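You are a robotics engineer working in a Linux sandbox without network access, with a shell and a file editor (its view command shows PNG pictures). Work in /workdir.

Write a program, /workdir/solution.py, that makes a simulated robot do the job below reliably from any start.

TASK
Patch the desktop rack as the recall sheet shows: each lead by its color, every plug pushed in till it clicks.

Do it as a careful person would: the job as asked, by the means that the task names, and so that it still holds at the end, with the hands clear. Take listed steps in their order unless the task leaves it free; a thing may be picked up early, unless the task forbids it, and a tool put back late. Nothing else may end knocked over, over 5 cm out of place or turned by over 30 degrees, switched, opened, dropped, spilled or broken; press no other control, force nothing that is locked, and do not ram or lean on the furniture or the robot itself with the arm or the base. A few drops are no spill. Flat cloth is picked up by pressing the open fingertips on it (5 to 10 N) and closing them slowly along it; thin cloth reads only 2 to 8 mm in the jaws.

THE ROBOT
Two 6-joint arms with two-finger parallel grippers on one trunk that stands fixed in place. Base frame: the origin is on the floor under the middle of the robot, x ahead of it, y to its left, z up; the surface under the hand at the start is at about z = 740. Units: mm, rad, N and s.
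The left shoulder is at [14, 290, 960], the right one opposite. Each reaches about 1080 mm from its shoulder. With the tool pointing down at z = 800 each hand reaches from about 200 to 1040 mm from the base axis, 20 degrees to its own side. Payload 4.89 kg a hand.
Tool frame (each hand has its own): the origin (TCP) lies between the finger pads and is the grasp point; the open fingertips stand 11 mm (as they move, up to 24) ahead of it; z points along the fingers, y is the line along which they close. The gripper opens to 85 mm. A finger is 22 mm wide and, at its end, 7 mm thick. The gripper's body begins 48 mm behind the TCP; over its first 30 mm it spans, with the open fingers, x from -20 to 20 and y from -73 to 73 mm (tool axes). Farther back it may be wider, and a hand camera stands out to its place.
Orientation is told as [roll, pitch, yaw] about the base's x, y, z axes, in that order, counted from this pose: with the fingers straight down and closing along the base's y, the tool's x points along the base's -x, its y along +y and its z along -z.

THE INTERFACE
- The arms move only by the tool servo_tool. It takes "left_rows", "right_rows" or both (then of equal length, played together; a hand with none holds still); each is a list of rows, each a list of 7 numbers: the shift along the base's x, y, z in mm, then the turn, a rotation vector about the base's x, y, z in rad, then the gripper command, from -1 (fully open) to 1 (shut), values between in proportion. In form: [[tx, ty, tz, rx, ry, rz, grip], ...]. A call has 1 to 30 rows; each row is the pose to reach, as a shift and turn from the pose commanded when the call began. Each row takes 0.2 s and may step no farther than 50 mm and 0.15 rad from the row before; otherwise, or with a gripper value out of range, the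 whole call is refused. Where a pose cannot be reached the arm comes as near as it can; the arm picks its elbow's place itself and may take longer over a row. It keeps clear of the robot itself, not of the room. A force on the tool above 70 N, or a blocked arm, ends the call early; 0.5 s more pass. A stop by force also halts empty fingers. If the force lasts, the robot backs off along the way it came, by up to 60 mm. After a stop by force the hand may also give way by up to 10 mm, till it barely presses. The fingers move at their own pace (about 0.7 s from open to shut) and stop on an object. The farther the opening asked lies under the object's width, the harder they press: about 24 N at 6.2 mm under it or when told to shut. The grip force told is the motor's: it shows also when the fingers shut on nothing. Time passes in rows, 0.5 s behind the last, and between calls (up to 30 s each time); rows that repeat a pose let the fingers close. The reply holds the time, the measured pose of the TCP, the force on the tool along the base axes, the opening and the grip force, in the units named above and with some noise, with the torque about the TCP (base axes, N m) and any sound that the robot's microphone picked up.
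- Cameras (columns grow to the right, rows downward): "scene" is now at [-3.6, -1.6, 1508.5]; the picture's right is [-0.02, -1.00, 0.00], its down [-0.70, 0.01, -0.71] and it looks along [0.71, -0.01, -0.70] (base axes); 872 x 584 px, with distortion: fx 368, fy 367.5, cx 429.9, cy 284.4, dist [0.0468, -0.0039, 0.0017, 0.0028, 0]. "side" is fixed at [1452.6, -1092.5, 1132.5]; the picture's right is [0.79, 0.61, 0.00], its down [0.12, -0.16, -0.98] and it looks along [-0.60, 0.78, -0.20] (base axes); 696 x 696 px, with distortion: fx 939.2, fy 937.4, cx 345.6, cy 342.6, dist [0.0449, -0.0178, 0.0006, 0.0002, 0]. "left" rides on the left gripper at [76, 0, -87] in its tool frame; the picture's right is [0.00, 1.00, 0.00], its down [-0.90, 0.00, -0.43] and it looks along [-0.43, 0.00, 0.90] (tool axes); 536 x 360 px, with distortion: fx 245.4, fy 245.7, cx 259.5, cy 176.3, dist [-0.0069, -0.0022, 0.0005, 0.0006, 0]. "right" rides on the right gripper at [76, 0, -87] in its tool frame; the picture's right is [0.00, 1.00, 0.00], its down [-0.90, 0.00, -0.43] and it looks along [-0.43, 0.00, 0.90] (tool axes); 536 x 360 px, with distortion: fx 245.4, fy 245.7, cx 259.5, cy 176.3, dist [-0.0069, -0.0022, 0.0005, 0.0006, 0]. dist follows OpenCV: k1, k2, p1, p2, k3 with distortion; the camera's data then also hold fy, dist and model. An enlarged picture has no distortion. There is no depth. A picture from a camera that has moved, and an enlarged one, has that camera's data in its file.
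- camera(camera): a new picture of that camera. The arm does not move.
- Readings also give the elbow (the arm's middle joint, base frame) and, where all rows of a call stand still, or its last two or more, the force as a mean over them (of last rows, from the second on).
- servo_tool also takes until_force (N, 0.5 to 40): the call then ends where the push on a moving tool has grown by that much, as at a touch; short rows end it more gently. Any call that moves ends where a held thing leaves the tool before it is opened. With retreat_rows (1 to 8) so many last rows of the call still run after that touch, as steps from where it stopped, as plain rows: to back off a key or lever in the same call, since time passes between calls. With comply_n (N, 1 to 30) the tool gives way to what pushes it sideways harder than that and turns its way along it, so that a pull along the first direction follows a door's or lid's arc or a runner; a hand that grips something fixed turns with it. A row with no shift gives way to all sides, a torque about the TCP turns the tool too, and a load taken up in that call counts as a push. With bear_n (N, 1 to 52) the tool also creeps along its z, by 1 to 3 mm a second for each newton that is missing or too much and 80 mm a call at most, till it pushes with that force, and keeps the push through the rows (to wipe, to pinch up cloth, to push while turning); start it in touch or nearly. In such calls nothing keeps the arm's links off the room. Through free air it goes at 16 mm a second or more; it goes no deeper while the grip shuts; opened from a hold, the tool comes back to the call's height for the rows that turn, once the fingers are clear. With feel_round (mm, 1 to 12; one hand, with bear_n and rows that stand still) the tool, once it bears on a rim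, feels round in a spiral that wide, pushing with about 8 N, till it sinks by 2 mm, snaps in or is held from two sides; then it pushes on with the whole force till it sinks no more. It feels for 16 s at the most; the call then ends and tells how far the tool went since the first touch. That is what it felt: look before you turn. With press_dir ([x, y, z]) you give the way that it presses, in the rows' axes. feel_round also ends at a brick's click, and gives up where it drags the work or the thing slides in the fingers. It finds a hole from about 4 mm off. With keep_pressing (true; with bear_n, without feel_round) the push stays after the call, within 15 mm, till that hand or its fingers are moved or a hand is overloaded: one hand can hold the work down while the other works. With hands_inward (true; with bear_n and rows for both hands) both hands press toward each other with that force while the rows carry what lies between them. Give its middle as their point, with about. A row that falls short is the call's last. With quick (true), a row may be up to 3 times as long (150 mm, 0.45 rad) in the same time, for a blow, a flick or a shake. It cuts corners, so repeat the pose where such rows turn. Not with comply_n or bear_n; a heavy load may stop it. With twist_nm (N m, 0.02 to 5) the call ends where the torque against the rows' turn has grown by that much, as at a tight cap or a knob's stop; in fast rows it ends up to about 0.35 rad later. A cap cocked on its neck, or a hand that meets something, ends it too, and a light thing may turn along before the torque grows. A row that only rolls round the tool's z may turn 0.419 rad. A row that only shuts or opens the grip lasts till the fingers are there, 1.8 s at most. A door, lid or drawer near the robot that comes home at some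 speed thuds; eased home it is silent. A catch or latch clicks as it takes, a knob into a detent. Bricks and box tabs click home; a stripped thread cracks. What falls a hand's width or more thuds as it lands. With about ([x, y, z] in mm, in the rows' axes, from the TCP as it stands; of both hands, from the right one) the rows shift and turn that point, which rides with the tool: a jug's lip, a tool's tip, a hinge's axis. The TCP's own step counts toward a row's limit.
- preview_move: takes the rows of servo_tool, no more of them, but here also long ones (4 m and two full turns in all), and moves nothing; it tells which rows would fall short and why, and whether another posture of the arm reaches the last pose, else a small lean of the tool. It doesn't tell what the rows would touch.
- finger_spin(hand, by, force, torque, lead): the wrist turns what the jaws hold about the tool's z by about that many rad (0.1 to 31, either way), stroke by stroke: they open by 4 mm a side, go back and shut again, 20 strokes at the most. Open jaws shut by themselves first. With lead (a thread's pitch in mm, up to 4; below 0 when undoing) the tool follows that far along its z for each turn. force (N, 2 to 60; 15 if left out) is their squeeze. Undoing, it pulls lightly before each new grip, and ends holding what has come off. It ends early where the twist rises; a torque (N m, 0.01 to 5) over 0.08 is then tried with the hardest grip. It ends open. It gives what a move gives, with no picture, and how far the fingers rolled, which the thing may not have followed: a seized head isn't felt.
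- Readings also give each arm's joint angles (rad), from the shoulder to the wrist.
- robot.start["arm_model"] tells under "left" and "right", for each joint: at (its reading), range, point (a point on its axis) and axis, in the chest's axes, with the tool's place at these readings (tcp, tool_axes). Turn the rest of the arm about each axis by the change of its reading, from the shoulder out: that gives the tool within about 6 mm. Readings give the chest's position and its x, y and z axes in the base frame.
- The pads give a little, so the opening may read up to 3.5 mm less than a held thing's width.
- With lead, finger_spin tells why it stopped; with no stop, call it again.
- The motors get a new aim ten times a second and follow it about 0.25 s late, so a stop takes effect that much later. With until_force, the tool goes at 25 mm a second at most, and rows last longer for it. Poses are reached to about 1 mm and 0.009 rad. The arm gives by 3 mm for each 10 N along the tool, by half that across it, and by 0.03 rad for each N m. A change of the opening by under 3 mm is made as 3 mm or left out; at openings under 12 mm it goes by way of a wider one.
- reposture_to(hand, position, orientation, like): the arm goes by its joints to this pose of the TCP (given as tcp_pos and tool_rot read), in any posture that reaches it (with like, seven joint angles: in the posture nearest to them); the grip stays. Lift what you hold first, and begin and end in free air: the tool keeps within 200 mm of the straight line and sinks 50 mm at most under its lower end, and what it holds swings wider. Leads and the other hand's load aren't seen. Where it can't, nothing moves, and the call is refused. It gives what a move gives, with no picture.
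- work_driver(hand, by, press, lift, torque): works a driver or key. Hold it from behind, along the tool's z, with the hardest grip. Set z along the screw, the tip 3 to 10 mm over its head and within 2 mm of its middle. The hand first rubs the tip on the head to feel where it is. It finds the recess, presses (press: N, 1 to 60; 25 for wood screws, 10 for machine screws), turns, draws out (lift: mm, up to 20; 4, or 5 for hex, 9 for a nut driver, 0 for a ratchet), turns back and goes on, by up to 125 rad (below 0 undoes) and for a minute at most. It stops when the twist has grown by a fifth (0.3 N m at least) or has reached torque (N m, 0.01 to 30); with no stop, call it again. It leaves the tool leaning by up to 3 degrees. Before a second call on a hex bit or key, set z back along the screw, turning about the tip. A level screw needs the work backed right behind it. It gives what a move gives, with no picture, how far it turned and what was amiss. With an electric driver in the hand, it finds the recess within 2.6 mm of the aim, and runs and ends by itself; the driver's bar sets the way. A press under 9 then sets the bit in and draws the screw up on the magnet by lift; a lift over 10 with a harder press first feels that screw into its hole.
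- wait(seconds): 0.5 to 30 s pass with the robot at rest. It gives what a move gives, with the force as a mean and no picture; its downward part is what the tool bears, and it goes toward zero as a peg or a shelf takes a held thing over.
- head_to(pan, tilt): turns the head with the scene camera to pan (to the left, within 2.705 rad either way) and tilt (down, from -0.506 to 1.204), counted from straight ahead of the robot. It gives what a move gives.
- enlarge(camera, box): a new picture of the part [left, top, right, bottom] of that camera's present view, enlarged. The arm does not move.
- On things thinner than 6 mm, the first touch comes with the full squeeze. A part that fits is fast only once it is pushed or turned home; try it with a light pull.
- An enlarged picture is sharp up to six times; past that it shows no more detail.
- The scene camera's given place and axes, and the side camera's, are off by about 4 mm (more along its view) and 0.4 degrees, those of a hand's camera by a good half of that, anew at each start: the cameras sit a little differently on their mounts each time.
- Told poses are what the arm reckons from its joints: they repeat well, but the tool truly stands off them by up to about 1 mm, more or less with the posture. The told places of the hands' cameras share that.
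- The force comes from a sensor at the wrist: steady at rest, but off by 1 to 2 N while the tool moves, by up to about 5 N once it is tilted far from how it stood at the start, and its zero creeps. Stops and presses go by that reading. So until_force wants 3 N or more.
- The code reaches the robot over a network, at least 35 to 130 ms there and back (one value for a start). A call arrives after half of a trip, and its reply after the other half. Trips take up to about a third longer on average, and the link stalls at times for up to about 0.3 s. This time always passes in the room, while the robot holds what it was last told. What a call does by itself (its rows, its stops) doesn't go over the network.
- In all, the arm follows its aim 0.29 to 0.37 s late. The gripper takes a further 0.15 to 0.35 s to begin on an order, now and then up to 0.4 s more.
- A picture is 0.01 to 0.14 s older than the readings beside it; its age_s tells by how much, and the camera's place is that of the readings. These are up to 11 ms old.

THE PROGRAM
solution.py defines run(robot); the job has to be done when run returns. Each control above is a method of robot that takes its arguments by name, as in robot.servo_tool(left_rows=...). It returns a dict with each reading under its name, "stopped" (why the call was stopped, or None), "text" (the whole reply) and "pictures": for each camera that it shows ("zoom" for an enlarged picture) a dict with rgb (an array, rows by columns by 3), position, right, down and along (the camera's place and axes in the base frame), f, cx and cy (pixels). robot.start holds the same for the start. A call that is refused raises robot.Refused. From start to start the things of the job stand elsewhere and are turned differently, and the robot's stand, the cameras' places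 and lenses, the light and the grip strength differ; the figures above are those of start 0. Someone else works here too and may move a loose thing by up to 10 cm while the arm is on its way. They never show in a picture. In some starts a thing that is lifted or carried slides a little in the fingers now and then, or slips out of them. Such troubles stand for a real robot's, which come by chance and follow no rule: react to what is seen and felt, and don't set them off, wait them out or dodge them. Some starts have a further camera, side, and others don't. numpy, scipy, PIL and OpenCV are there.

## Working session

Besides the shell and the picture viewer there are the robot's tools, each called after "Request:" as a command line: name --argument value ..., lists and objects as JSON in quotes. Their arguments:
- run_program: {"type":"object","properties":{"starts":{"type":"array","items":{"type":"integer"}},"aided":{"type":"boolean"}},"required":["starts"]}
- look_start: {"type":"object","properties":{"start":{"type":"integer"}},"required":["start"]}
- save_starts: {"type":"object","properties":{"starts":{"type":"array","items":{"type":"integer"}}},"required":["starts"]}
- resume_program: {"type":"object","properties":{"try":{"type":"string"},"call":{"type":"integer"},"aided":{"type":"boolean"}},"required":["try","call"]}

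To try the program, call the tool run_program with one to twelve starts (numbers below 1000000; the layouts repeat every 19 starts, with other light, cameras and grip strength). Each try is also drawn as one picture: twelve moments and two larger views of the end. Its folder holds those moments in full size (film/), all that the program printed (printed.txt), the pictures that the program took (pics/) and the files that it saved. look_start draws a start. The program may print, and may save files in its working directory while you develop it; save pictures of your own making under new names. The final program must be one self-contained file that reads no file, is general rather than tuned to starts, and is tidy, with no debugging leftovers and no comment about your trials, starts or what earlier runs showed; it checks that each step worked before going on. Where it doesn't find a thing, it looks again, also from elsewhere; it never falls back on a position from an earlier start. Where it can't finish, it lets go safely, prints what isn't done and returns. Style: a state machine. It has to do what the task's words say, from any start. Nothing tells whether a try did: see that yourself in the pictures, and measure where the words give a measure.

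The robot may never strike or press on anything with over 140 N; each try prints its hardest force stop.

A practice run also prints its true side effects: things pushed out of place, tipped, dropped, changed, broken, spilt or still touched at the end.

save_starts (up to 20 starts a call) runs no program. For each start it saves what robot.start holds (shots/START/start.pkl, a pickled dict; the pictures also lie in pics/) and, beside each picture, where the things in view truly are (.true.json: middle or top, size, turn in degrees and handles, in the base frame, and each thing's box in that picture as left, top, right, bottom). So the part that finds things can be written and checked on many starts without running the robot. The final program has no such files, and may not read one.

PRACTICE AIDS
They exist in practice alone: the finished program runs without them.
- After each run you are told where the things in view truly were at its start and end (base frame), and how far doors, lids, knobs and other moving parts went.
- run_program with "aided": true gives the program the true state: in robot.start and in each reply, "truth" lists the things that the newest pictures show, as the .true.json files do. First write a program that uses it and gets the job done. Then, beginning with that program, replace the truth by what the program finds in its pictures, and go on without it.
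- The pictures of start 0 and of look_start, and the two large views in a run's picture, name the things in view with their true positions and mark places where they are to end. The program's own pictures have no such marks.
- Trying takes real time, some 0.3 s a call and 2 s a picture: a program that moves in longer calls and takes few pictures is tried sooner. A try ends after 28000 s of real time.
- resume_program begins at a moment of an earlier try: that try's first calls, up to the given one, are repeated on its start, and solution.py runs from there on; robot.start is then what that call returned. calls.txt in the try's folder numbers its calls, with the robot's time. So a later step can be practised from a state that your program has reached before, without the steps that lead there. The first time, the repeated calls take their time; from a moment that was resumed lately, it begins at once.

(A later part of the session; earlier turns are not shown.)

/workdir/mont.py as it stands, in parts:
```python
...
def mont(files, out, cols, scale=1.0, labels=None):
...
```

```bash
cd /workdir; ls runs; grep -l feel_round runs/*/*.py runs/*/calls.txt 2>/dev/null; ls runs/011_start0 | head; grep -v "joints allow" runs/011_start0/printed.txt | tail -30 | cut -c1-260; tail -5 runs/011_start0/calls.txt | cut -c1-300
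```

```text
002_start0
003_start0
003_start12
003_start4
003_start8
004_start0
005_start0
006_start0
007_start0
008_start0
008_start4
009_start1
009_start22
009_start4
009_start5
009_start7
009_start8
010_start4
011_start0
calls.txt
film
film.png
log.pkl
pics
printed.txt
solution.py
[1303 t0 p162] rack <[685.  -43.2 740.8] -6.99> 0.59 0.77
[1303 t0 p162] == CHOOSE green 2
[1303 t0 p162] == FIND_PLUG green 2
[1305 t0 p163] track <[683.9 -43.3 739.8] -6.98> shown 0.39 share 0.83
[1305 t0 p163]   spot green <[ 746.1 -138.4  753.5] yaw -5.2 pitch 3.3> 0.65 0.71
[1305 t0 p163]   spot green <[ 758.7 -170.3  748.6] yaw 4.2 pitch 2.4> 0.63 0.69
[1305 t0 p163] plan <[ 746.1 -138.4  753.5] yaw -5.2 pitch 3.3> ('right', '<d 22.0 y 0.00 depth 4.4 tilt 0.0 yaw 0.0>', 5) 0.39
[1305 t0 p163] == PICK green 2
[1308 t0 p164]   spot green <[ 757.5 -136.9  753.5] yaw -5.3 pitch 8.6> 0.84 0.53
PICK: the green plug is not where it was seen
[1308 t0 p164] == RECOVER green 2
[1308 t0 p164] == FIND_RACK green 2
[1311 t0 p165] rack <[685.1 -43.3 740.9] -7.03> 0.59 0.77
[1311 t0 p165] == CHOOSE green 2
[1311 t0 p165] == FIND_PLUG green 7
[1313 t0 p166] track <[683.9 -43.  739.8] -6.97> shown 0.43 share 0.85
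[1313 t0 p166]   spot green <[ 757.8 -169.9  750. ] yaw 3.5 pitch 6.3> 0.62 0.8
[1313 t0 p166]   spot green <[ 745.3 -145.5  753.8] yaw -4.3 pitch 3.7> 0.62 0.71
[1313 t0 p166] plan <[ 745.3 -145.5  753.8] yaw -4.3 pitch 3.7> ('right', '<d 22.0 y 0.00 depth 5.7 tilt 0.0 yaw 0.0>', 0) 0.0
[1313 t0 p166] == PICK green 7
[1316 t0 p167]   spot green <[ 757.5 -138.   753.6] yaw -5.0 pitch 8.5> 0.85 0.52
[1316 t0 p167]   spot green <[ 758.4 -169.5  750. ] yaw 5.2 pitch 13.0> 0.57 0.75
[1316 t0 p167] plan <[ 758.4 -169.5  750. ] yaw 5.2 pitch 13.0> ('right', '<d 28.0 y 0.00 depth 5.7 tilt 0.0 yaw 0.0>', 0) 0.57
PICK: the right hand did not get where it should
[1318 t2330 p167] == RECOVER green 7
[1318 t2330 p167] == FIND_RACK green 7
FIND_RACK: the right hand did not get where it should
[1319 t2333 p167] == RECOVER green 7
[1319 t2333 p167] == FINISH green 7
Not done: yellow in jack 2, yellow in jack 5, blue in jack 10, green in jack 3, green in jack 8
1316 2322.3 s enlarge
1317 2328.4 s servo_tool
1318 2330.1 s servo_tool
1319 2333.4 s servo_tool
1320 2334.6 s servo_tool
```

View /workdir/runs/011_start0/film.png

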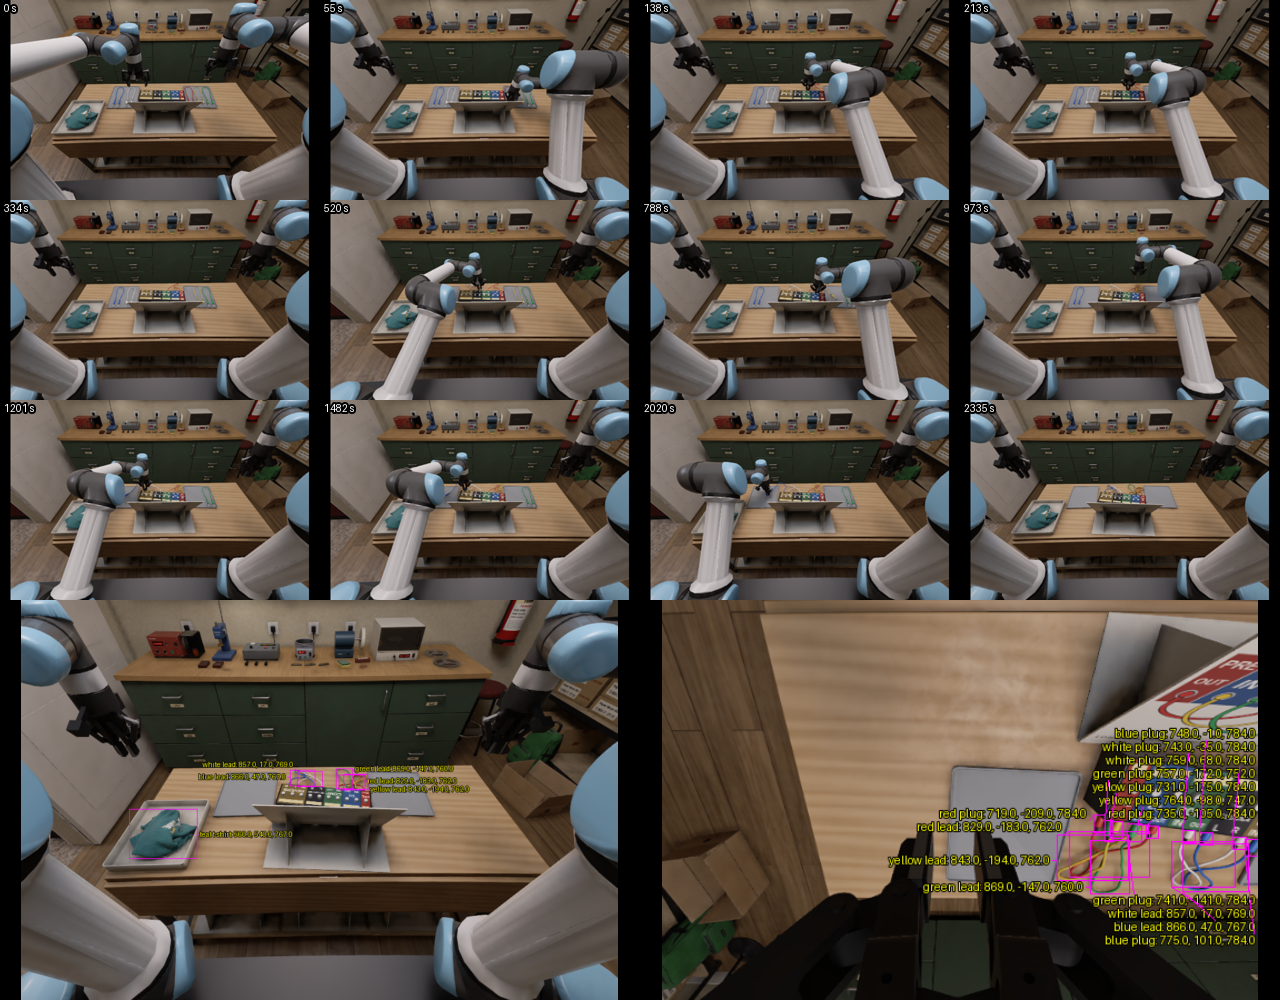

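```bash
cd /workdir; tail -12 runs/011_start0/printed.txt | cut -c1-330; grep -o "reply: .*" runs/011_start0/printed.txt | sed 's/[-0-9.]\+/N/g' | cut -c1-170 | sort | uniq -c | sort -rn | head -20; for r in 004 005 006 007; do echo == $r; head -c 1800 runs/${r}_start0/printed.txt; done
```

```text
[1316 t0 p167] plan <[ 758.4 -169.5  750. ] yaw 5.2 pitch 13.0> ('right', '<d 28.0 y 0.00 depth 5.7 tilt 0.0 yaw 0.0>', 0) 0.57
[1317 t2328 p167]   reply: None | right joints allow a turn about the tool's z of: [2.793, -3.316]
[1318 t2330 p167]   reply: None | right joints allow a turn about the tool's z of: [2.967, -3.142]
PICK: the right hand did not get where it should
[1318 t2330 p167] == RECOVER green 7
[1318 t2330 p167] == FIND_RACK green 7
[1319 t2333 p167]   reply: None | right joints allow a turn about the tool's z of: [3.316, -2.618]
FIND_RACK: the right hand did not get where it should
[1319 t2333 p167] == RECOVER green 7
[1319 t2333 p167] == FINISH green 7
Not done: yellow in jack 2, yellow in jack 5, blue in jack 10, green in jack 3, green in jack 8
[1320 t2335 p167]   reply: None | right joints allow a turn about the tool's z of: [3.316, -2.618]
    614 reply: None | left joints allow a turn about the tool's z of: [N, N]
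    430 reply: None | right joints allow a turn about the tool's z of: [N, N]
     78 reply: stopped in row N (left hand): the force on the tool changed by as much as was asked; the commanded pose now lies on the row's line, as far along as the tool got | 
     25 reply: stopped in row N (right hand): the force on the tool changed by as much as was asked; the commanded pose now lies on the row's line, as far along as the tool got |
      3 reply: None | right joints allow a turn about the tool's z of: [N, N] heard: snap
      2 reply: None | left joints allow a turn about the tool's z of: [N, N] heard: snap
== 004
 5.4 [716.8, -268.0, 951.6] [-0.002, -0.002, -0.053] F [0.0, 0.0, 0.7] T [0.0, 0.01, -0.01] w 29.7 0.0 None []
 8.4 [717.6, -268.3, 798.7] [0.018, 0.0, -0.051] F [-1.5, -1.5, 15.7] T [0.74, 0.13, 0.09] w 29.9 1.6 None ['stops so far: 1, the hardest at 70 N']
touch 9.7 [717.9, -269.0, 798.2] [0.01, 0.0, -0.049] F [0.2, -2.1, 1.5] T [0.11, 0.09, 0.01] w 29.2 0.1 stopped in row 2 (right hand): the force on the tool changed by as much as was asked; the commanded pose now lies on the row's line, as far along as the tool got ['stops so far: 1, the hardest at 70 N', "stopped in row 2 (right hand): the force on the tool changed by as much as was asked; the commanded pose now lies on the row's line, as far along as the tool got"]
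 10.8 [716.6, -267.7, 800.1] [0.0, 0.0, -0.058] F [0.3, 0.1, 0.8] T [0.01, 0.04, 0.0] w 29.7 0.3 None ['stops so far: 1, the hardest at 70 N']
grip 12.8 [716.6, -267.7, 800.3] [0.0, 0.0, -0.058] F [-0.2, 0.1, 0.7] T [-0.01, -0.03, 0.0] w 0.0 19.7 None ['stops so far: 1, the hardest at 70 N']
 14.4 [716.3, -267.8, 839.8] [0.0, 0.0, -0.058] F [1.1, 0.1, -0.1] T [0.01, 0.17, -0.01] w 0.0 19.7 None ['stops so far: 1, the hardest at 70 N']
 17.4 [834.1, -268.0, 809.1] [-0.002, 0.005, -0.032] F [0.0, 0.1, 0.5] T [-0.02, 0.0, 0.0] w 0.0 19.1 None ['stops so far: 1, the hardest at 70 N']
 20.3 [833.2, -205.2, 803.8] [-0.002, 0.003, -0.04] F [0.1, -0.2, 0.5] T [0.03, 0.02, 0.0] w 0.0 19.0 None ['stops so far: 1, the hardest at 70 N']
0 22.1 [831.0, -205.4, 803.8] [-0.002, 0.003, -0.04] F [0.3, 0.0, 0.2] T [0.03, 0.04, -0.01] w 0.0 19.7 None ['stops so far: 1, the hardest at 70 N']
1 23.1 [829.0, -205.2, 803.5] [-0.002, 0.003, -0.04] F [0.6, -0.2, 0.5] T [0.06, 0.08, 0.01] w 0.0 18.8 None ['stops so far: 1, the hardest at 70 N']
2 24.2 [826.9, -205.2, 803.7] [-0.== 005
 11.0 [560.0, 60.2, 1200.7] [1.578, 0.501, 0.003] F [0.7, 1.5, 0.3] T [0.02, 0.22, 0.21] w 12.9 0.0 None []
 18.2 [559.9, 58.4, 1200.3] [-1.215, 1.468, -2.778] F [0.1, 2.2, 0.0] T [0.06, 0.23, 0.09] w 12.9 0.1 None []
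== 006
 5.1 [714.8, -307.9, 951.5] [0.002, -0.002, -0.051] F [0.0, 0.4, 0.6] T [-0.05, 0.01, -0.01] w 24.4 0.0 None []
 8.0 [714.6, -307.9, 786.4] [-0.007, 0.005, -0.051] F [0.5, -0.2, 0.7] T [0.03, 0.09, -0.01] w 24.4 0.1 None []
touch 11.0 [715.1, -308.1, 769.1] [-0.007, 0.005, -0.051] F [0.6, -0.5, 1.7] T [0.07, 0.09, 0.01] w 24.4 0.1 stopped in row 11 (right hand): the force on the tool changed by as much as was asked; the commanded pose now lies on the row's line, as far along as the tool got ["stopped in row 11 (right hand): the force on the tool changed by as much as was asked; the commanded pose now lies on the row's line, as far along as the tool got"]
 12.1 [715.0, -308.0, 770.0] [-0.007, 0.007, -0.05] F [0.5, -0.3, 0.7] T [0.04, 0.06, 0.0] w 24.4 0.0 None []
grip 14.1 [715.0, -308.0, 770.1] [-0.007, 0.007, -0.05] F [1.0, -0.5, 1.1] T [0.07, 0.13, 0.0] w 12.9 23.5 None []
 15.8 [714.7, -307.7, 809.8] [-0.007, 0.007, -0.05] F [0.0, 0.0, -0.6] T [0.01, 0.0, -0.02] w 12.9 23.7 None []
 18.5 [833.1, -308.1, 808.3] [0.002, -0.007, -0.044] F [-0.5, -0.4, -0.2] T [0.04, -0.01, -0.02] w 12.9 23.5 None []
 21.8 [833.0, -206.4, 802.1] [0.001, 0.002, -0.035] F [-0.1, 0.2, -0.1] T [0.0, 0.02, 0.0] w 12.9 23.4 None []
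0 23.4 [830.8, -206.2, 802.8] [0.001, 0.002, -0.035] F [0.7, 0.1, 0.0] T [-0.02, 0.14, -0.02] w 12.9 24.1 None []
1 24.5 [829.0, -206.0, 802.6] [0.001, 0.002, -0.035] F [0.7, -0.2, 0.2] T [0.02, 0.14, -0.02] w 12.9 23.2 None []
2 25.6 [826.8, -206.0, 802.7] [0.001, 0.002, -0.035] F [0.7, 0.1, 0.5] T [0.0, 0.13, -0.03] w 12.9 23.6 None []
3 26.6 [825.4, -205.1, 802.6] [0.001, 0.002, -0.035] F [0.6, -0.3, 0.1] T [0.05, 0.12, -0.02] w 12.9 23.5 None []
4 27.6 [823.1, -205.1, 802.6] [0.001, 0.002, -0.035] F [-0.2, -0.2, 0.0] T [0.05, 0.0, -0.03] w 12.9 24.0 None []
5 28== 007
grip 11.2 [714.7, -308.3, 770.2] [0.002, -0.005, -0.047] F [1.0, 0.0, 0.4] T [-0.01, 0.14, 0.0] w 12.9 23.7 None []
off 0 4 start [0.3 4. ] end [-5.3 -0.1  4.3] [1.2, -0.5, -0.1] True
off 0 3 start [-0.2  3.2] end [-5.7 -0.2  2.7] [1.1, 0.2, -0.5] True
off 0 2 start [-0.2  1.6] end [-6.6 -0.3  1.8] [0.2, 0.2, 0.2] True
off 0 -4 start [ 0.8 -3.9] end [-5.3  0.4 -3.9] [1.3, -0.2, 0.2] True
off 0 -3 start [ 0.1 -3. ] end [-5.7 -0.  -2.8] [1.2, -0.3, 1.0] True
off 0 -2 start [-0.2 -1.3] end [-7.5  0.3 -1.2] [0.3, -0.1, 0.5] True
off 4 0 start [ 4.4 -0.2] end [-5.6  4.2 -0.4] [1.8, -0.2, 0.2] True
off 3 0 start [2.6 0.3] end [-6.7  2.   0. ] [1.1, -1.4, 0.6] True
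off 2 0 start [ 2.4 -0.2] end [-7.5  1.7  0.1] [0.7, -0.7, 0.1] True
off -4 0 start [-3.8  0. ] end [-5.5 -4.2  0.9] [1.5, -0.4, -0.1] True
off -3 0 start [-3.   0.1] end [-5.6 -3.2 -0.2] [1.9, 0.8, -0.1] True
off -2 0 start [-1.4  0.1] end [-7.  -1.8 -0.4] [0.1, -0.1, 0.3] True
0 [ 5.7  0.1 -0.2] [0.5, 0.0, -0.1] False
1 [6.7 0.3 0. ] [0.4, 0.0, 0.1] False
2 [ 7.7  0.2 -0.1] [0.9, 0.3, 0.0] False
3 [ 8.5  0.2 -0.2] [0.6, 0.1, 0.0] False
4 [9.7 0.4 0.1] [0.9, -0.2, 0.1] False
5 [10.5  0.2  0. ] [2.4, -0.2, 0.4] False
6 [11.   0.2  0. ] [3.5, -0.1, -0.2] False
7 [11.7  0.2  0. ] [4.9, 0.6, 0.0] False
8 [12.1  0.2  0.2] [5.8, 0.7, -0.1] False
9 [14.1  0.1 -0.2] [3.2, -0.2, 0.8] False
10 [14.8  0.2 -0.1] [3.5, -0.1, 0.1] False
11 [16.4  0.3 -0.1] [3.6, 0.2, 0.4] False
12 [17.  -0.1 -0.1] [3.4, 0.0, 0.7] False
13 [17.9  0.1  0. ] [5.3, 0.1, 0.6] False
14 [18.2  0.1  0.1] [6.5, 0.2, -0.2] False
15 [18.4  0.1  0.1] [6.8, 0.0, -0.7] False
16 [19.  -0.1  0.4] [9.2, 0.8, -0.7] False
17 [19.5  0.1  0.4] [11.8, 0.6, 0.7] False
18 [19.8  0.1  0.4] [13.2, 0.9, 0.7] False
19 [20.4 -0.   0.4] [15.3, 1.3, 0.6] False
20 [20.6 -0.   
```

```bash
cd /workdir; grep -v "reply:" runs/011_start0/printed.txt | grep -v "ready miss" | awk -F'[][ ]' '$2>=1209 && $2<=1262' | cut -c1-170; cat common.py; cat mont.py
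```

```text
[1209 t2075 p138] == CHOOSE blue 6
[1209 t2075 p138] == FIND_PLUG green 2
[1212 t0 p139] track <[693.3 -43.7 740.4] -3.76> shown 0.24 share 0.97
[1212 t0 p139]   spot green <[ 685.7 -418.4  751.1] yaw -3.8 pitch -2.8> 0.64 0.82
[1212 t0 p139]   spot green <[ 683.7 -457.7  752. ] yaw -4.5 pitch -2.9> 0.62 0.8
[1212 t0 p139] plan <[ 685.7 -418.4  751.1] yaw -3.8 pitch -2.8> ('right', '<d 22.0 y 0.00 depth 5.7 tilt 0.0 yaw 0.0>', 0) 0.0
[1212 t0 p139] == PICK green 2
[1215 t0 p140]   spot green <[ 685.2 -418.7  751.6] yaw -2.8 pitch -1.4> 0.68 0.87
[1215 t0 p140] plan <[ 685.2 -418.7  751.6] yaw -2.8 pitch -1.4> ('right', '<d 22.0 y 0.00 depth 5.7 tilt 0.0 yaw 0.0>', 0) 0.0
[1220 t2103 p140] down stopped in row 12 (right hand): the force on the tool changed by as much as was asked; the commanded pose now lies on the row's line, as far along 
[1224 t2108 p140] closed 12.9 24.2
[1225 t2110 p140] == AIM green 2
[1228 t0 p141] track <[693.7 -42.9 739.3] -3.76> shown 0.36 share 0.87
[1229 t0 p142] held <d 22.2 y 0.37 depth 5.2 tilt -1.7 yaw 0.1> was <d 22.2 y -0.00 depth 6.0 tilt -0.1 yaw 0.0> 0.78
[1229 t0 p142] insertion roll 0.0 0.0
[1229 t0 p142] == INSERT green 2
[1237 t2141 p142] probe (0, 0) depth 6.23 F [0.7 0.4 0.2] miss [-11.1   1.   -0.2]
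[1240 t2145 p142] push 28.38 gap 0.17 F [15.1 -5.3 -2.9] False room 31.38
[1241 t2147 p142] push 3.5 gap -2.52 F [15.5 -5.7 -3.4] False room 31.38
[1242 t2148 p142] push 3.5 gap -5.12 F [17.5 -7.4 -3.1] False room 31.38
[1246 t2155 p142] == CHOOSE green 2
[1246 t2155 p142] == PUSH_HOME green 2
[1247 t0 p143] gap 2 None
[1250 t0 p144] track <[688.7 -45.2 740. ] -3.61> shown 0.54 share 0.32
[1251 t0 p145] gap 2 None
[1253 t0 p146] track <[689.5 -45.4 739.9] -3.06> shown 0.44 share 0.29
[1254 t0 p147] gap 2 None
[1256 t0 p148] track <[687.9 -44.1 740.1] -5.13> shown 0.61 share 0.41
[1257 t0 p149] gap 2 None
[1257 t0 p149] == CHOOSE green 2
[1257 t0 p149] == FIND_PLUG green 2
[1259 t0 p150] track <[701.4 -46.3 740.1] -6.69> shown 0.16 share 0.45
[1259 t0 p150]   spot green <[ 801.3 -341.1  748.4] yaw 46.3 pitch -3.6> 0.55 0.72
[1259 t0 p150] plan <[ 801.3 -341.1  748.4] yaw 46.3 pitch -3.6> ('right', '<d 22.0 y 0.00 depth 5.7 tilt 0.0 yaw 0.0>', 0) 0.0
[1259 t0 p150] == PICK green 2
[1262 t0 p151]   spot green <[ 799.5 -343.3  751.8] yaw 48.4 pitch -0.3> 0.75 0.91
[1262 t0 p151] plan <[ 799.5 -343.3  751.8] yaw 48.4 pitch -0.3> ('right', '<d 22.0 y 0.00 depth 5.7 tilt 0.0 yaw 0.0>', 0) 0.0
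import pickle, sys, glob, time
src='\n\n'.join(open(f).read() for f in sorted(glob.glob('/workdir/src/[a-y]_*.py')))
exec(compile(src,'src','exec'),globals())
from mont import mont
LAY={0:(525,-50),1:(625,-105),2:(525,50),3:(575,-50),4:(675,100),5:(525,50),6:(625,-50),7:(575,-50),8:(675,0),9:(575,-50),10:(675,50),11:(625,50),12:(675,-50),13:(575,100),14:(525,-50),15:(625,0),16:(575,50),17:(675,50),18:(675,100)}
def loadlog(run): return pickle.load(open(f'/workdir/runs/{run}/log.pkl','rb'))
def pic_of(e,corr=np.zeros(3)):
    if 'p' in e:
        p=Picture(e['data'],e['R']@corr); T=Pose(e['p'],e['R'])
        if e['tag'] not in ('held','grasp','finger'):
            for part in gripper_parts(round(e['width']))[:-1]: p.cover(T.to_world(part))
        return p
    return Picture(e['data'])
def bgr(rgb): return np.ascontiguousarray(np.clip(rgb,0,255).astype(np.uint8)[...,::-1])
def draw(picture,outline,scale=2,reach=None,gamma=0.7):
    im=cv2.resize(bgr(255*(np.clip(picture.rgb,0,255)/255)**gamma),None,fx=scale,fy=scale,interpolation=cv2.INTER_CUBIC)
    px=picture.project(outline.points)
    for u,s in zip(px,picture.shows(px)):
        if np.all(np.abs(u)<3000): cv2.circle(im,tuple(int(round(v*16)) for v in (u+0.5)*scale-0.5),16,(255,0,255) if s else (255,128,0),-1,cv2.LINE_AA,4)
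    return im
RUNS=['008_start0','009_start1','009_start5','009_start7','009_start22']
import sys, cv2, numpy as np
def mont(files, out, cols, scale=1.0, labels=None):
    ims=[cv2.imread(f) if isinstance(f,str) else f for f in files]
    ims=[cv2.resize(i,None,fx=scale,fy=scale,interpolation=cv2.INTER_AREA if scale<1 else cv2.INTER_CUBIC) if scale!=1 else i.copy() for i in ims]
    h=max(i.shape[0] for i in ims); w=max(i.shape[1] for i in ims)
    rows=(len(ims)+cols-1)//cols
    M=np.zeros((rows*h,cols*w,3),np.uint8)
    for k,i in enumerate(ims):
        r,c=divmod(k,cols); M[r*h:r*h+i.shape[0],c*w:c*w+i.shape[1]]=i
        lab=labels[k] if labels else (files[k][-28:] if isinstance(files[k],str) else str(k))
        cv2.putText(M,str(lab),(c*w+3,r*h+14),cv2.FONT_HERSHEY_SIMPLEX,0.45,(0,255,255),1)
    cv2.imwrite(out,M)
if __name__=='__main__':
    mont(sys.argv[4:],sys.argv[1],int(sys.argv[2]),float(sys.argv[3]))
```

```bash
cd /workdir; cat src/b_picture.py src/c_fit.py src/e_sight.py
```

```text
# ---------------------------------------------------------------- pictures

class Picture:
    """A picture with its camera."""

    def __init__(self, data, correction=0.0):
        self.rgb = np.ascontiguousarray(data["rgb"][..., :3], np.float32)
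        self.camera = Pose(np.asarray(data["position"], float) + correction,
                           np.column_stack([data["right"], data["down"], data["along"]]))
        self.focal = np.array([data["f"], data.get("fy", data["f"])])
        self.centre = np.array([data["cx"], data["cy"]])
        self.dist = data.get("dist")
        self.size = np.array(self.rgb.shape[1::-1])
        self.covered = np.zeros(self.rgb.shape[:2], np.uint8)

    def cover(self, points):
        """Leave out the part of the picture that a convex body with these corners hides."""
        points = points[self.camera.to_local(points)[:, 2] > 5]
        if len(points) > 2:
            hull = cv2.convexHull(np.rint(np.clip(self.project(points), -4000, 4000)).astype(np.int32))
            cv2.fillConvexPoly(self.covered, hull, 1)

    def project(self, points):
        local = self.camera.to_local(points)
        depth = np.maximum(local[..., 2], 1e-3)
        x, y = local[..., 0] / depth, local[..., 1] / depth
        if self.dist is not None:
            k1, k2, p1, p2, k3 = self.dist
            r2 = np.minimum(x * x + y * y, 3.0)
            gain = 1 + r2 * (k1 + r2 * (k2 + r2 * k3))
            x, y = (x * gain + 2 * p1 * x * y + p2 * (r2 + 2 * x * x),
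                    y * gain + 2 * p2 * x * y + p1 * (r2 + 2 * y * y))
        return np.stack([x, y], axis=-1) * self.focal + self.centre

    def scale_at(self, points):
        """Pixels to a millimetre at these points."""
        return self.focal[0] / max(np.median(self.camera.to_local(points)[..., 2]), 1.0)

    def shows(self, pixels):
        inside = np.all((pixels >= 1) & (pixels <= self.size - 2), axis=-1)
        index = np.rint(np.clip(pixels, 0, self.size - 1)).astype(int)
        return inside & (self.covered[index[..., 1], index[..., 0]] == 0)

    def colours(self, pixels):
        """The colours at a two-dimensional array of pixel places."""
        pixels = np.clip(pixels, -10, 5000).astype(np.float32)
        return cv2.remap(self.rgb, pixels[..., 0], pixels[..., 1], cv2.INTER_LINEAR, borderMode=cv2.BORDER_REPLICATE)

    def flatten(self, frame, xs, ys):
        """The picture laid onto the frame's x-y plane (rows along x), and where it is seen."""
        grid = np.stack([*np.meshgrid(xs, ys, indexing="ij"), np.zeros((len(xs), len(ys)))], axis=-1)
        pixels = self.project(frame.to_world(grid))
        return self.colours(pixels), self.shows(pixels)

    def box_round(self, points, margin=8.0):
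        """The smallest box of the picture's own shape that holds the points."""
        pixels = self.project(points)
        low, high = pixels.min(axis=0) - margin, pixels.max(axis=0) + margin
        size = self.size * np.clip(((high - low) / self.size).max(), 1 / 6, 1)
        low = np.clip((low + high - size) / 2, 0, self.size - size)
        return [int(round(v)) for v in (*low, *(low + size))]
# ---------------------------------------------------------------- fitting a shape to the edges in a picture

ANY_CHANGE = np.zeros(3)
BRIGHTER = np.ones(3)


@dataclass
class Outline:
    """Points on a shape's edges. Seen from the camera, the colour changes by `changes` from the
    left of each tangent to its right."""
    points: np.ndarray
    tangents: np.ndarray
    changes: np.ndarray

    @staticmethod
    def line(a, b, count, change):
        a, b = np.asarray(a, float), np.asarray(b, float)
        return Outline(np.linspace(a, b, count), np.tile(unit(b - a), (count, 1)), np.tile(change, (count, 1)))

    @staticmethod
    def joined(parts):
        return Outline(*(np.vstack([getattr(part, name) for part in parts])
                         for name in ("points", "tangents", "changes")))

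    def out_of(self, frame):
        return Outline(frame.to_world(self.points), self.tangents @ frame.R.T, self.changes)


def find_edges(picture, outline, reach):
    """For each point: where the edge lies (within `reach` pixels), its normal, whether it is in view, and found."""
    pixels = picture.project(outline.points)
    along = unit(picture.project(outline.points + 0.2 * outline.tangents) - pixels + 1e-9)
    across = along[:, ::-1] * [-1, 1]
    steps = np.arange(-reach - 2, reach + 2.01, 0.5)
    grid = pixels[:, None] + steps[:, None] * across[:, None]
    profile = np.mean([picture.colours(grid + k * along[:, None]) for k in (-1.5, -0.5, 0.5, 1.5)], axis=0)
    blur = max(0.8, reach / 10)
    slope = ndimage.gaussian_filter1d(np.sqrt(np.maximum(profile, 0)), 2 * blur, axis=1, order=1) * blur
    size = np.linalg.norm(outline.changes, axis=1, keepdims=True)
    strength = np.where(size > 0, np.einsum("nkc,nc->nk", slope, outline.changes) / np.maximum(size, 1e-9),
                        np.linalg.norm(slope, axis=2))
    peaks = (strength == ndimage.maximum_filter1d(strength, 3, axis=1)) & picture.shows(grid)
    score = np.where(peaks & (np.abs(steps) <= reach), strength * np.exp(-(steps / reach) ** 2), 0)
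    best, rows = np.clip(score.argmax(axis=1), 1, len(steps) - 2), np.arange(len(pixels))
    before, peak, after = (strength[rows, best + k] for k in (-1, 0, 1))
    offset = steps[best] + 0.25 * (before - after) / np.minimum(before - 2 * peak + after, -1e-9)
    seen = picture.shows(pixels)
    return pixels + offset[:, None] * across, across, seen, seen & (score[rows, best] > 0.04)


def fit_outline(pictures, outline_at, spread, reaches, start=None):
    """Fit the numbers of `outline_at(numbers, eye)`, each expected within its `spread` round 0.

    The edges are sought within each of `reaches` (mm) in turn. Returns the numbers and the share
    of the outline in view that lies on an edge."""
    spread, share = np.asarray(spread, float), 0.0
    values = np.zeros(len(spread)) if start is None else start
    for reach in reaches:
        views = []
        for picture in pictures:
            outline = outline_at(values, picture.camera.p)
            pixels = max(2.0, reach * picture.scale_at(outline.points))
            views.append((picture, max(0.6, 0.2 * pixels), *find_edges(picture, outline, pixels)))
        if sum(found.sum() for *_, found in views) < 3 * len(spread):
            return values, 0.0

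        def misses(trial):
            parts = []
            for picture, tolerance, places, across, _, found in views:
                offsets = picture.project(outline_at(trial, picture.camera.p).points) - places
                parts.append((offsets * across).sum(axis=1)[found] / tolerance)
            return np.concatenate(parts)

        def costs(trial):
            miss = misses(trial)
            return np.concatenate([np.sign(miss) * np.sqrt(np.log1p(miss ** 2)), trial / spread])

        values = least_squares(costs, values, x_scale=spread, ftol=1e-3, max_nfev=20).x
        share = (np.abs(misses(values)) < 2).sum() / sum(seen.sum() for *_, seen, _ in views)
    return values, share
# ---------------------------------------------------------------- seeing the rack and the sheet

PANEL_COLOURS = np.array([[150, 45, 45], [45, 80, 150], [50, 115, 75], [55, 55, 62], [120, 100, 50]], float)
LEAD_COLOURS = {"red": (170, 45, 45), "yellow": (190, 160, 45), "green": (45, 135, 70),
                "blue": (45, 85, 175), "white": (200, 200, 200)}


def tint(rgb):
    """A colour without its grey part."""
    root = np.sqrt(np.maximum(rgb, 0))
    return root - root.mean(axis=-1, keepdims=True)


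def shade_free(rgb):
    """The tint as it would be in any brightness."""
    return tint(rgb) / (np.sqrt(np.maximum(rgb, 0)).mean(axis=-1, keepdims=True) + 0.5)


def hue(rgb):
    """The tint at a length of nearly 1, fading to 0 for grey."""
    colour = tint(rgb)
    return colour / (np.linalg.norm(colour, axis=-1, keepdims=True) + 0.7)


class Band:
    """The row of coloured panels that the rack's top and the sheet both bear.

    It lies in the x-y plane of `plane`, from `low` to `high` in x. `rim` is an edge beside it."""

    def __init__(self, plane, pitch, end, low, high, rim):
        self.plane = plane
        bounds = np.array([-end, -4 * pitch, -2 * pitch, 0, 2 * pitch, end])
        edges, points, weights = [rim], [], []
        for colour, a, b in zip(PANEL_COLOURS, bounds, bounds[1:]):
            inside = list(itertools.product(np.linspace(low + 5, high - 5, 4), (a + 6, b - 6)))
            around = (list(itertools.product((low - 9, high + 9), (a + 8, b - 8)))
                      + list(itertools.product((low + 30, high - 30), (a - 7, b + 7))))
            points += [(x, y, 0) for x, y in inside + around]
            weights += [hue(colour)] * len(inside) + [-hue(colour)] * len(around)
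            if np.ptp(colour) > 20:
                edges += [Outline.line([high, a + 4, 0], [high, b - 4, 0], 8, -tint(colour)),
                          Outline.line([low, b - 4, 0], [low, a + 4, 0], 8, -tint(colour))]
        tints = np.vstack([np.zeros(3), tint(PANEL_COLOURS), np.zeros(3)])
        edges += [Outline.line([low + 4, y, 0], [high - 2, y, 0], 30, a - b)
                  for a, b, y in zip(tints, tints[1:], bounds)]
        self.outline = Outline.joined(edges).out_of(plane)
        self.samples = plane.to_world(points)
        self.weights = 2 * np.array(weights) / np.sum(np.square(weights))

    def find(self, picture, xs, ys):
        """The frame on the desk that suits the picture's colours best, and how well (up to 1)."""
        hues = hue(cv2.GaussianBlur(picture.rgb, (0, 0), 1.0))
        best = (None, -1.0)
        for yaw, x in itertools.product(np.radians([-18, -12, -6, 0, 6, 12, 18]), xs):
            pixels = picture.project(upright(x, 0, DESK_Z, yaw).to_world(self.samples) + ys[:, None, None] * Y)
            index = np.rint(np.clip(pixels, 0, picture.size - 1)).astype(int)
            scores = np.einsum("nkc,kc,nk->n", hues[index[..., 1], index[..., 0]], self.weights, picture.shows(pixels))
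            if scores.max() > best[1]:
                best = (upright(x, ys[scores.argmax()], DESK_Z, yaw), scores.max())
        return best

    def fit(self, picture, frame, reaches):
        """The frame moved onto the picture's edges, and the share of them that fits."""
        frame = Pose(np.array([*frame.p[:2], DESK_Z]), frame.R)

        def moved(values):
            return Pose(frame.p + values[:3], turn(values[3] * Z) @ frame.R)

        values, share = fit_outline([picture], lambda values, eye: self.outline.out_of(moved(values)),
                                    [reaches[0], reaches[0], 0.4, reaches[0] / 150], reaches)
        return moved(values), share


RACK_BAND = Band(Pose(RACK_TOP * Z, np.eye(3)), 35.0, 174.5, -53.6, 51.6,
                 Outline.line([53.7, -176, 0], [53.7, 176, 0], 80, BRIGHTER))
SHEET_BAND = Band(Pose(np.zeros(3), turn(SHEET_SLOPE * Y)), 41.1, 202.7, -263.5, -174.0,
                  Outline.line([-SHEET_LENGTH, 200, 0], [-SHEET_LENGTH, -200, 0], 20, -BRIGHTER))
SHEET_DOTS = SHEET_BAND.plane.to_world([(-193.5, 41.1 * (k - 4.5), 0) for k in range(10)])


def read_wiring(picture, sheet):
    """The two jacks of each colour, from the dots in which the drawn leads end; None if unclear."""
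    face = sheet.carrying(SHEET_BAND.plane)
    spot = np.array([(x, y, 0) for x in (-2.5, 0, 2.5) for y in (-2.5, 0, 2.5)]) @ face.R.T
    pixels = picture.project(sheet.to_world(SHEET_DOTS)[:, None] + spot)
    if not picture.shows(pixels).all():
        return None
    blank, _ = picture.flatten(face, np.arange(-170.0, -70.0, 4), np.arange(-200.0, 200.0, 4))
    paper = np.median(blank, axis=(0, 1))
    dots = shade_free(200 * np.median(picture.colours(pixels), axis=1) / paper)
    paints = shade_free(np.array(list(LEAD_COLOURS.values()), float))
    names = np.linalg.norm(dots[:, None] - 0.8 * paints, axis=2).argmin(axis=1)
    wiring = {colour: np.flatnonzero(names == k).tolist() for k, colour in enumerate(LEAD_COLOURS)}
    return wiring if all(len(jacks) == 2 for jacks in wiring.values()) else None


# ---------------------------------------------------------------- seeing the plugs

LYING_Z = DESK_Z + 11.3


def paint_map(rgb, colour):
    """A map that stands about 1 higher on that lead's paint than round it."""
    seen = shade_free(rgb)
    if colour == "white":
        return 3.0 * np.log(rgb.min(axis=-1) + 10) - 2.0 * np.linalg.norm(seen, axis=-1)
    paint = shade_free(np.array(LEAD_COLOURS[colour], float))
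    along = seen @ unit(paint)
    aside = np.linalg.norm(seen - along[..., None] * unit(paint), axis=-1)
    return np.maximum(along - aside, 0) / np.linalg.norm(paint) / 0.7


def spot_plugs(picture, colour, centre, span):
    """Likely plugs of that colour within `span` of a place, the likeliest first."""
    steps = np.arange(-span - 40.0, span + 40.0)
    rgb, seen = picture.flatten(Pose(np.array([*centre[:2], LYING_Z + 1]), np.eye(3)), steps, steps)
    rgb = cv2.GaussianBlur(rgb, (0, 0), 0.8)
    paint, light = paint_map(rgb, colour).astype(np.float32), rgb.max(axis=-1)
    thick, wide = (cv2.morphologyEx(paint, cv2.MORPH_OPEN, cv2.getStructuringElement(cv2.MORPH_ELLIPSE, (k, k)))
                   for k in (7, 21))
    blobs = cv2.erode(((thick - wide > 0.2) & seen).astype(np.uint8), np.ones((3, 3), np.uint8))
    middles = 2 * np.argwhere(blobs[40:-40:2, 40:-40:2]) + 40
    barrel = list(itertools.product((-12, -6, 0, 6, 12), (-3.5, 0, 3.5)))
    left, right = (list(itertools.product((-14, -7, 0, 7, 14), (side * 10, side * 17))) for side in (-1, 1))
    relief, neck = [(19.5, 0), (21.5, 0), (23.5, 0)], [(22, -7), (22, 7), (31, 0)]
    found = []
    for yaw in np.radians(np.arange(0, 360, 6)):
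        def ranked(image, spots):
            index = np.rint(middles[:, None] + spots @ turn(yaw * Z)[:2, :2].T).astype(int)
            return np.sort(image[index[..., 0], index[..., 1]], axis=1)

        beside = [ranked(paint, left)[:, 3], ranked(paint, right)[:, 3], ranked(paint, left + right)[:, 13]]
        contrast = ranked(paint, barrel)[:, 2] - np.max(beside, axis=0)
        bright = np.minimum(ranked(light, barrel)[:, 7], 1.5 * ranked(light, neck)[:, 0])
        dark = 1 - ranked(light, relief)[:, :2].mean(axis=1) / (bright + 1)
        scores = np.tanh(1.5 * np.maximum(contrast, 0)) * dark * ranked(seen, barrel + relief)[:, 0]
        found += [(scores[k], yaw, *middles[k]) for k in np.flatnonzero(scores > 0.12)]
    plugs = []
    for score, yaw, row, column in sorted(found, reverse=True):
        axis = turn(yaw * Z) @ X
        middle = np.array([centre[0] + steps[row], centre[1] + steps[column], LYING_Z])
        if all(np.linalg.norm(plug.at(16.0) - middle) > 14 for plug in plugs):
            plugs.append(Plug(middle - 16 * axis, axis))
            plugs[-1].score = score  #D
    return plugs


def plug_outline(plug, eye, colour, with_pin):
    """The plug's edges as seen from the eye."""
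    paint = np.array(LEAD_COLOURS[colour], float)
    up = -plug.frame(eye - plug.p).R[:, 2]
    side = np.cross(plug.axis, up)
    height, ahead = (eye - plug.p) @ up, (eye - plug.p) @ plug.axis

    def flanks(a, b, radii, count, change):
        lift = (radii[0] + (radii[1] - radii[0]) * (ahead - a) / (b - a)) / height
        rims = [np.outer(radii, lift * up + k * np.sqrt(max(1 - lift ** 2, 0)) * side) for k in (1, -1)]
        ends = plug.at(np.array([a, b]))
        return [Outline.line(*(ends + rims[0]), count, change), Outline.line(*(ends + rims[1])[::-1], count, change)]

    def arc(along, radius, degrees, change):
        cos, sin = np.cos(np.radians(degrees))[:, None], np.sin(np.radians(degrees))[:, None]
        return [Outline(plug.at(along) + radius * (cos * up + sin * side), np.sign(cos) * (sin * up - cos * side),
                        np.tile(change, (len(degrees), 1)))]

    fan = np.linspace(-45, 45, 6)
    parts = (flanks(2, 27, (BARREL_R, BARREL_R), 16, -tint(paint)) + flanks(37, 41, (3.35, 2.9), 4, BRIGHTER)
             + arc(BARREL, 4.5, fan, -np.sqrt(paint)) + arc(PLUG_REAR, 2.9, fan, np.sqrt(paint))
             + arc(-PIN, 1.6, fan + 180 * (ahead < -PIN), ANY_CHANGE)
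             + arc(0, PIN_R if ahead < 0 else 5.6, fan, tint(paint))
             + arc(0, 5.6, np.array([-135, -122, -110, 110, 122, 135]), tint(paint)))
    return Outline.joined(parts + (flanks(-26, -5, (PIN_R, PIN_R), 12, ANY_CHANGE) if with_pin else []))


def fit_plug(pictures, colour, guess, up, spread, reaches):
    """The plug that suits the pictures' edges, and the share of them that fits.

    `spread` tells how far off the guess may be: along, sideways, in height, in yaw and in pitch."""
    frame = guess.frame(up)

    def moved(values):
        return Plug(frame.to_world(values[:3]), unit(guess.axis + frame.R[:, 1:] @ values[3:]))

    values = None
    for with_pin, stage in ((False, reaches), (True, (0.6, 0.4))):
        values, share = fit_outline(pictures, lambda v, eye: plug_outline(moved(v), eye, colour, with_pin),
                                    spread, stage, values)
    return moved(values), share


def gap_at(picture, desk, jack, colour):
    """How far a plug of that colour stands out of the jack; None if none is made out there."""
    home, gaps = desk.jack(jack), np.arange(-3.0, 26.0, 0.5)

    def sampled(spots):
        points = [home.at(gaps + along) + up * Z + across * desk.rack.R[:, 1] for along, up, across in spots]
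        pixels = picture.project(np.array(points))
        return picture.colours(pixels), picture.shows(pixels).all(axis=0)

    barrel, barrel_seen = sampled([(along, 5, across) for along in (25, 28, 31) for across in (-2, 2)])
    relief, relief_seen = sampled([(along, 3, 0) for along in (36, 38, 40)])
    cable, _ = sampled([(43.5, 2, 0)])
    bright = np.minimum(np.sort(barrel.max(axis=2), axis=0)[0], cable[0].max(axis=1))
    dark = (1 - relief.max(axis=(0, 2)) / (bright + 1)) * barrel_seen * relief_seen
    best = dark > max(0.3, 0.85 * dark.max())
    if not best.any():
        return None
    paints = shade_free(np.array(list(LEAD_COLOURS.values()), float))
    seen = shade_free(np.median(barrel[:, dark.argmax()], axis=0))
    if list(LEAD_COLOURS)[np.linalg.norm(paints - seen, axis=1).argmin()] != colour:
        return None
    return float(np.median(gaps[best]))


def finger_outline(width):
    """The edges of the two fingers' faces toward the camera, in the tool frame."""
    tip, parts = fingertip_z(width) - 1.5, []
    for side in (-1, 1):
        def line(y0, z0, y1, z1, count, sign):
            ends = [(FINGER_HALF, side * (width / 2 + y), tip - z) for y, z in ((y0, z0), (y1, z1))]
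            return Outline.line(*ends, count, sign * side * BRIGHTER)

        parts += [line(7, 2, 7, 10, 8, -1), line(7, 17, 7, 32, 8, 1), line(1.9, 4, 1.9, 32, 14, -1),
                  line(2.5, 0, 6.4, 0, 8, -1), line(2.5, 34.3, 6.4, 34.3, 8, -1)]
    return Outline.joined(parts)
```

```bash
cd /workdir; cat >> common.py <<'EOF'
_loadlog=loadlog
def loadlog(run):
    L=_loadlog(run)
    if isinstance(L,dict): L=L['log']
    for e in L:
        if 'data' in e and 'jpg' in e['data']: e['data']['rgb']=cv2.imdecode(e['data'].pop('jpg'),1)[...,::-1]
    return L
EOF
cat > see.py <<'EOF'
# usage: see.py run cols scale idx...
import sys,pickle,cv2,numpy as np,glob
from mont import mont
run=glob.glob('/workdir/runs/'+sys.argv[1]+'*')[0]
L=pickle.load(open(run+'/log.pkl','rb'))
if isinstance(L,dict): L=L['log']
idx=[int(a) for a in sys.argv[4:]]
ims=[cv2.resize(cv2.imdecode(L[i]['data']['jpg'],1),(536,360),interpolation=cv2.INTER_AREA) for i in idx]
ims=[(255*(i/255.)**0.75).astype(np.uint8) for i in ims]
mont(ims,'/workdir/view/m.png',int(sys.argv[2]),float(sys.argv[3]),[f"{i} {L[i]['tag']} {L[i]['hand']}" for i in idx])
EOF
python3 see.py 011 3 1.15 55 56 57 58 141 142; grep -v "reply: None" runs/011_start0/printed.txt | awk -F'[][ ]' '$2>=513 && $2<=519' | cut -c1-200;  sed -n 514,520p runs/011_start0/calls.txt
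```

```text
[513 t848 p55] closed 12.9 23.5
[514 t850 p55] == AIM yellow 1
[516 t0 p56] track <[703.3 -44.5 739.5] -7.04> shown 0.32 share 0.92
[517 t0 p57] held <d 21.3 y 0.82 depth 4.8 tilt -1.8 yaw 0.1> was <d 21.6 y 0.00 depth 5.8 tilt 0.1 yaw -0.0> 0.76
[517 t0 p57] insertion roll 0.0 0.09
[517 t0 p57] == INSERT yellow 1
[518 t863 p57]   reply: stopped in row 6 (right hand): the force on the tool changed by as much as was asked; the commanded pose now lies on the row's line, as far along as the tool got | right joints
[518 t863 p57] == RECOVER yellow 1
[518 t863 p57] put down <[ 785.4 -195.7  750.8] yaw 0.0 pitch 0.0>
[519 t867 p57]   reply: stopped in row 3 (right hand): the force on the tool changed by as much as was asked; the commanded pose now lies on the row's line, as far along as the tool got | right joints
514 849.8 s servo_tool
515 858.8 s servo_tool
516 859.0 s camera
517 859.3 s enlarge
518 862.6 s servo_tool
519 866.7 s servo_tool
520 868.0 s servo_tool
```

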